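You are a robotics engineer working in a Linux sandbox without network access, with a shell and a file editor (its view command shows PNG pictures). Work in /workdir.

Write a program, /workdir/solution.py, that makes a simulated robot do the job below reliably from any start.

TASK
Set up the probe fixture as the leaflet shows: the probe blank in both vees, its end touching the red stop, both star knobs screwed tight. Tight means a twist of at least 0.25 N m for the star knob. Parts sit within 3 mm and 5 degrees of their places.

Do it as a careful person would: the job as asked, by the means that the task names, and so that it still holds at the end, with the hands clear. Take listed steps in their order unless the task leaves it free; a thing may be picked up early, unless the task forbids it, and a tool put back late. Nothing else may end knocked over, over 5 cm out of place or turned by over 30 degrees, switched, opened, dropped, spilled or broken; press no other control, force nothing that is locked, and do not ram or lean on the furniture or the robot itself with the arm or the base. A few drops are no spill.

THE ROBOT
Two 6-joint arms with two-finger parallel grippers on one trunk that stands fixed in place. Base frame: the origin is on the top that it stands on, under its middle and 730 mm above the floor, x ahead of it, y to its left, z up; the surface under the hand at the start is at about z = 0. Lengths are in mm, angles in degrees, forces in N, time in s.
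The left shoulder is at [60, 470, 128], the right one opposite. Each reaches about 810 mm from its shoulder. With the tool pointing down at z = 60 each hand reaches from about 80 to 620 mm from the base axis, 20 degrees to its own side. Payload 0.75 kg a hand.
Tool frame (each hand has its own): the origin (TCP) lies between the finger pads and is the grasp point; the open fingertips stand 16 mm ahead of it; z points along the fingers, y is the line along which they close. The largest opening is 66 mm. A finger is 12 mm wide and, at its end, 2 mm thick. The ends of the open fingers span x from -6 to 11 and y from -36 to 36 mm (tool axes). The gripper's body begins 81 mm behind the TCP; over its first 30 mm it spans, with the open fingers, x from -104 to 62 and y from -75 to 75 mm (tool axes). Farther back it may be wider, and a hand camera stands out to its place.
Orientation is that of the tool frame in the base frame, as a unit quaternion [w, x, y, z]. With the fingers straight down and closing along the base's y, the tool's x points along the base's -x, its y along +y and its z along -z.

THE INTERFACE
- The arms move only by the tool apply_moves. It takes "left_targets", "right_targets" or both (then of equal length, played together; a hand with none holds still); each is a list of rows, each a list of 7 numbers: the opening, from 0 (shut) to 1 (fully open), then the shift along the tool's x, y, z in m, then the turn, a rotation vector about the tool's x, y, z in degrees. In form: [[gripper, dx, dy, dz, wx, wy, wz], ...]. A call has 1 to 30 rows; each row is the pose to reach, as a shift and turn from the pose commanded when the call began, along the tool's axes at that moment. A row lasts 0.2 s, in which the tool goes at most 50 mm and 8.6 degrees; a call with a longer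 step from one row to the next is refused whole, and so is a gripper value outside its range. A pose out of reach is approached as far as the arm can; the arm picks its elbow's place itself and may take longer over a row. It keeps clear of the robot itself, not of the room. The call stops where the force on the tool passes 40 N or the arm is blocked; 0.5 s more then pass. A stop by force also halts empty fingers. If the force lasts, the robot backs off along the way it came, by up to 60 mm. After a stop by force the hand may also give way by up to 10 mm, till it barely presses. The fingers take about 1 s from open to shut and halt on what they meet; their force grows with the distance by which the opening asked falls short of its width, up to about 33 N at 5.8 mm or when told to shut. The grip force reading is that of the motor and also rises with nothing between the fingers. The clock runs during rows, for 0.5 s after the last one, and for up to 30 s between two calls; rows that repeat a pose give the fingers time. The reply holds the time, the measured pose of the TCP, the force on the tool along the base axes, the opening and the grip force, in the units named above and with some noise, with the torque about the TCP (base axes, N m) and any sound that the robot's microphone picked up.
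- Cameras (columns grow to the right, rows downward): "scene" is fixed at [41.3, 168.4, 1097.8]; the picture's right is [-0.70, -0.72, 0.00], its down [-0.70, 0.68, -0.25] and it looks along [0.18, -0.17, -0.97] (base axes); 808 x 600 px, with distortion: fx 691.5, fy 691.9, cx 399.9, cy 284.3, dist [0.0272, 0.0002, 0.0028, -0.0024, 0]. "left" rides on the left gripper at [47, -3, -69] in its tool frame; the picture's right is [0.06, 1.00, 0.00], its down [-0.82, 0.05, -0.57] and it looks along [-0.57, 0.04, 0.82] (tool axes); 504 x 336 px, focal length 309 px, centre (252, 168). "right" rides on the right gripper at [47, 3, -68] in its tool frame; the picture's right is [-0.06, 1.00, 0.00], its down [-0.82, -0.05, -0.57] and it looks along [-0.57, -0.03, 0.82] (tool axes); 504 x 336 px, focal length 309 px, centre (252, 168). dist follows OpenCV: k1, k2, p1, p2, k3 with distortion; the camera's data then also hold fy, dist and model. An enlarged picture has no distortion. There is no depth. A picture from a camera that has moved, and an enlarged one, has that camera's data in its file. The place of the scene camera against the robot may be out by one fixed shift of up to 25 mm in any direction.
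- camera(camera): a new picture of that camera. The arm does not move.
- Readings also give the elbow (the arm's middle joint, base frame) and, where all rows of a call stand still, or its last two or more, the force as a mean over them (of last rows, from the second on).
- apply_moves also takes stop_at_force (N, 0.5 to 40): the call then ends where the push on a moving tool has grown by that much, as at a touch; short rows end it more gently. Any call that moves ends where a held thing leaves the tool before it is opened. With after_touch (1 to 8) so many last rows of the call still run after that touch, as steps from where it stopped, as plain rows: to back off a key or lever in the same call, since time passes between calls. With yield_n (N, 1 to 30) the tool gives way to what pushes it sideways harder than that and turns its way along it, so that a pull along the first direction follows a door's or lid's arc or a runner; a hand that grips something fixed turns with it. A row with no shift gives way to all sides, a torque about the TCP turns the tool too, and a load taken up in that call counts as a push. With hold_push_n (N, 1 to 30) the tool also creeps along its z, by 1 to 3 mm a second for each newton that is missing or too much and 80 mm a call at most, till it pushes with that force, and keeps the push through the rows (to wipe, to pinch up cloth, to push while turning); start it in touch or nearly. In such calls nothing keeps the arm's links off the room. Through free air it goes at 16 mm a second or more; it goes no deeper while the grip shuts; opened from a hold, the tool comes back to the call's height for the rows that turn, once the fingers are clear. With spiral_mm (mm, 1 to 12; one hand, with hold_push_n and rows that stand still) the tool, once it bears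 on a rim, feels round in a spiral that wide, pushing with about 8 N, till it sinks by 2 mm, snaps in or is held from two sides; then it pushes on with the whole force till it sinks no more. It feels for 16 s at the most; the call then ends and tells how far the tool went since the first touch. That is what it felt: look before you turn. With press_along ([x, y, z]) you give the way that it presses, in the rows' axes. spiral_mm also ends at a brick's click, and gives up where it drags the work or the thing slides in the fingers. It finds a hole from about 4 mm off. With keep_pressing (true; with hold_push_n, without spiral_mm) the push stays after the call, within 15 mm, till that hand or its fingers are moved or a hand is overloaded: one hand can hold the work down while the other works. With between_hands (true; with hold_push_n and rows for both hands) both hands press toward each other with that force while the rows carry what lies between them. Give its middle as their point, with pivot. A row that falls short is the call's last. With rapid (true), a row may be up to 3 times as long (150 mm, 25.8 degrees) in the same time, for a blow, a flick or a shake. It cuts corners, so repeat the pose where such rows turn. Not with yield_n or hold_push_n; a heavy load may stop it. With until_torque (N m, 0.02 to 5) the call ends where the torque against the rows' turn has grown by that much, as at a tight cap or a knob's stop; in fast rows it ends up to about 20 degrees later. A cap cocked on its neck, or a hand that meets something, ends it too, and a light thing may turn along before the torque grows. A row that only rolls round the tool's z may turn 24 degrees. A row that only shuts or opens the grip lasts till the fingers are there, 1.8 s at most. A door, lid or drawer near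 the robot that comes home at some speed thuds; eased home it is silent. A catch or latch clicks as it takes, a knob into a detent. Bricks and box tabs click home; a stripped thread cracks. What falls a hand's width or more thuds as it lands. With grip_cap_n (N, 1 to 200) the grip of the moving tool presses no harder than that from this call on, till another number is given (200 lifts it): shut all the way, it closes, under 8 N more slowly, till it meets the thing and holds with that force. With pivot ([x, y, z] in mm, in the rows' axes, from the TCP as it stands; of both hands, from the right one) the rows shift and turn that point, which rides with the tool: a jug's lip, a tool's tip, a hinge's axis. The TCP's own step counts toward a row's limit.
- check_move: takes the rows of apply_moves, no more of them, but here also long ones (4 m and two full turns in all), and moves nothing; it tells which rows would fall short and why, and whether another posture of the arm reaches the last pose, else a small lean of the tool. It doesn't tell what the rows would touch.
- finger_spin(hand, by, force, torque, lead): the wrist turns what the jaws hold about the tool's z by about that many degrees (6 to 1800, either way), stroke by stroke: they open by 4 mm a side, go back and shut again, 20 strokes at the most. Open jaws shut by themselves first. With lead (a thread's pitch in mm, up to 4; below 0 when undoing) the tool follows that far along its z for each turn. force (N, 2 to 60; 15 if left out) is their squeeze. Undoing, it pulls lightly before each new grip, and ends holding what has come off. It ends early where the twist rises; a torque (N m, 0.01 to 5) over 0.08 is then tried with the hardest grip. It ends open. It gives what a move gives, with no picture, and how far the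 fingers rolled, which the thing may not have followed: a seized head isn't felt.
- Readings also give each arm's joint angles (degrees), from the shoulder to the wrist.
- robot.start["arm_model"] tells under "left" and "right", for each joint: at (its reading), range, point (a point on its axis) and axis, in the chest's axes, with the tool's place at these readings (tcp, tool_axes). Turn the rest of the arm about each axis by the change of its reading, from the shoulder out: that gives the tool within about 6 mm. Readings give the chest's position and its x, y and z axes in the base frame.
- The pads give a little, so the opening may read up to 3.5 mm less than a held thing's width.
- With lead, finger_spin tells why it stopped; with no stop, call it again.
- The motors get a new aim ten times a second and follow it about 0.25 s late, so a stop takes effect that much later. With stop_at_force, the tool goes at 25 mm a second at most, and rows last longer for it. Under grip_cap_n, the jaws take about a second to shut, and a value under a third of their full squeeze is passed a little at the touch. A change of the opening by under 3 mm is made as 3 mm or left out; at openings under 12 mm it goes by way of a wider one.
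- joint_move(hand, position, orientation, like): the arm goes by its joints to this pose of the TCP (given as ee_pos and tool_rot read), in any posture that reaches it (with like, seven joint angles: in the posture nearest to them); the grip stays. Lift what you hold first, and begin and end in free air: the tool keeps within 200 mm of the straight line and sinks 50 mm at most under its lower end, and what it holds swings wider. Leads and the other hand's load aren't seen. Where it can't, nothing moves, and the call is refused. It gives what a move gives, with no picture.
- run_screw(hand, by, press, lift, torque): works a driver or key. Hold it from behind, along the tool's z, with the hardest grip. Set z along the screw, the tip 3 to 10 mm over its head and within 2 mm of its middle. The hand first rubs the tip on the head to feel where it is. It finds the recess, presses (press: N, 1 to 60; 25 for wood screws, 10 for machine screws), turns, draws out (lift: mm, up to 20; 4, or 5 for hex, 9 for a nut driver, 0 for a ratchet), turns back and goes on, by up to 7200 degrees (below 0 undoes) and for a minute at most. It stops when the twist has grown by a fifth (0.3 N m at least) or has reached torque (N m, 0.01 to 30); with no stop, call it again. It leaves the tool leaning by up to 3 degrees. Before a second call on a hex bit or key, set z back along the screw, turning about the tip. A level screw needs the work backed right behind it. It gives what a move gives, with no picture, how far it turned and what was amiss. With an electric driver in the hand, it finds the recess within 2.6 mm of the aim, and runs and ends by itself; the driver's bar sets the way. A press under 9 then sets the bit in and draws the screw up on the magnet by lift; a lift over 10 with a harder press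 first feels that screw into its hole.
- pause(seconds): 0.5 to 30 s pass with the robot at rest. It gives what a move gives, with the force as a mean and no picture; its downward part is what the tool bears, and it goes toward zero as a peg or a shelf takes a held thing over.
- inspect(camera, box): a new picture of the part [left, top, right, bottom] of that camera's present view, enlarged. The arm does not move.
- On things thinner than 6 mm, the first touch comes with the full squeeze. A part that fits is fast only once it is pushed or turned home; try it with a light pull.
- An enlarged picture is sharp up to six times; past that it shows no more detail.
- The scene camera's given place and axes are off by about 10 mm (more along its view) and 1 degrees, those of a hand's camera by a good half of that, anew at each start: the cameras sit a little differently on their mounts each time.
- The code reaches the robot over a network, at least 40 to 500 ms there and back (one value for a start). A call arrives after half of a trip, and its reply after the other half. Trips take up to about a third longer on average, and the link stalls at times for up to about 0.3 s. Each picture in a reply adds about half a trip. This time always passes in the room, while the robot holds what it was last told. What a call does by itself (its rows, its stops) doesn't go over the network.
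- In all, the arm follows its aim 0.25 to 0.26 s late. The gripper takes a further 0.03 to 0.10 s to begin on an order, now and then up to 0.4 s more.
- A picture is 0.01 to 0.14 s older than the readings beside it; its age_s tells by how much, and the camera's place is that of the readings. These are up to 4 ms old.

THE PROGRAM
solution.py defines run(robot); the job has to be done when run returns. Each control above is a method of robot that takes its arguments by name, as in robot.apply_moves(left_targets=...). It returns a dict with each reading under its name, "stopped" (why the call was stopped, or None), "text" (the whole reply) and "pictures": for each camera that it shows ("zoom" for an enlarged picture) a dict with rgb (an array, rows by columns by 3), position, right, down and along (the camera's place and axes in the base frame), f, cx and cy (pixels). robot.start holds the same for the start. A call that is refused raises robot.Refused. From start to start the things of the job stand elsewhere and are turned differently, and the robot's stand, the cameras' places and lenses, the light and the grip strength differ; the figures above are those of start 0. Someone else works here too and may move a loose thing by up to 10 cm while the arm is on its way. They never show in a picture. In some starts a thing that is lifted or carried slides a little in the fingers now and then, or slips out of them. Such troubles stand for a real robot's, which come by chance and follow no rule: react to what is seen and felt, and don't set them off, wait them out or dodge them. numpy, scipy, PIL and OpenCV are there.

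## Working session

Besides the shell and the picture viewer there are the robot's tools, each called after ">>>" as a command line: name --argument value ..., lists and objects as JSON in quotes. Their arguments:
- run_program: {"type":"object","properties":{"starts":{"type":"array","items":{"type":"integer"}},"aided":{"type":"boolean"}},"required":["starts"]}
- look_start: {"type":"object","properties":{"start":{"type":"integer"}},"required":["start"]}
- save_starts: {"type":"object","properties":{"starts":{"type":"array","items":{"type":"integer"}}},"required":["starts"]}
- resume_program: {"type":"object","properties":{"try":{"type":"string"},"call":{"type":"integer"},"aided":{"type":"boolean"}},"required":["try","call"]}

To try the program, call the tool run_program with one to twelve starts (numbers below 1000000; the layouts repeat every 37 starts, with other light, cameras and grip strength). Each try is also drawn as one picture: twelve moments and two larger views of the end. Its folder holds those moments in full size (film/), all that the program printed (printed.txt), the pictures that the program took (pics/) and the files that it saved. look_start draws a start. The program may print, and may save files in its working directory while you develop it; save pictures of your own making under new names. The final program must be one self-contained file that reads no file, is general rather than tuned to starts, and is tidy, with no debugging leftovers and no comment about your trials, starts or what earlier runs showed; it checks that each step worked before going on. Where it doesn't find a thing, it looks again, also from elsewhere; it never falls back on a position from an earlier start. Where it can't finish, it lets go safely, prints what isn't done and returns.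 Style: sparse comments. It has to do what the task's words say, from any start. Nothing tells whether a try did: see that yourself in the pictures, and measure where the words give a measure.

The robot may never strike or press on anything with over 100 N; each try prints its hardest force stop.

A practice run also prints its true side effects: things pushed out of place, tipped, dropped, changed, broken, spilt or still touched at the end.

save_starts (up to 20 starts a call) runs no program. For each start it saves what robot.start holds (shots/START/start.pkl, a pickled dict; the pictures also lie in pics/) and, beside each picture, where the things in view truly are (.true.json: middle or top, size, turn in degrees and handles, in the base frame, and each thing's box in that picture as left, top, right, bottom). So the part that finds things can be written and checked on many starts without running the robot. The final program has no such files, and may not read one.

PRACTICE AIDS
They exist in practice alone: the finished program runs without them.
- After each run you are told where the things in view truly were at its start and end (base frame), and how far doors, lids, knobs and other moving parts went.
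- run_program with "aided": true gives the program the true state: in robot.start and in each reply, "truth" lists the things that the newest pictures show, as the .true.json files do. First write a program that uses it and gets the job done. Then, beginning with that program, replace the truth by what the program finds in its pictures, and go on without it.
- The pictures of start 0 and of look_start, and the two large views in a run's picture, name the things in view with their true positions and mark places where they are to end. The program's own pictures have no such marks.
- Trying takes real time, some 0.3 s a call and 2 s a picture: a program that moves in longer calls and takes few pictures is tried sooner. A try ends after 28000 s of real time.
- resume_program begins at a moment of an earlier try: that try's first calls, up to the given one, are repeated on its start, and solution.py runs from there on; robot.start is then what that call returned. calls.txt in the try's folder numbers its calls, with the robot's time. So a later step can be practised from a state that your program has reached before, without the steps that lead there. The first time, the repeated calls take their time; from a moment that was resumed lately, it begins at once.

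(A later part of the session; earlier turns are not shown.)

```bash
cd /workdir; ls; ls runs; wc -l src/*
```

```text
an1.py
an10.py
an11.py
an12.py
an13.py
an14.py
an15.py
an16.py
an17.py
an18.py
an2.py
an3.py
an4.py
an5.py
an6.py
an7.py
an8.py
an9.py
cal1.py
common.py
dims.py
dims2.py
logs.py
mont.py
pics
runs
shots
shots.py
solution.py
src
start0
t1.py
tmp
002_start1
004_start7
005_start7
006_start20
006_start3
006_start34
006_start7
007_start0
007_start1
007_start11
007_start14
007_start16
007_start20
007_start28
007_start32
007_start34
007_start36
007_start4
007_start9
008_start18
008_start26
  131 src/a_base.py
  156 src/b_sight.py
  252 src/c_calib.py
  119 src/d_shapes.py
   17 src/dev.py
  141 src/e_arm.py
  221 src/f_world.py
   26 src/x_exp1.py
   38 src/x_exp2.py
  143 src/x_exp3.py
   24 src/x_simplearm.py
 1268 total
```

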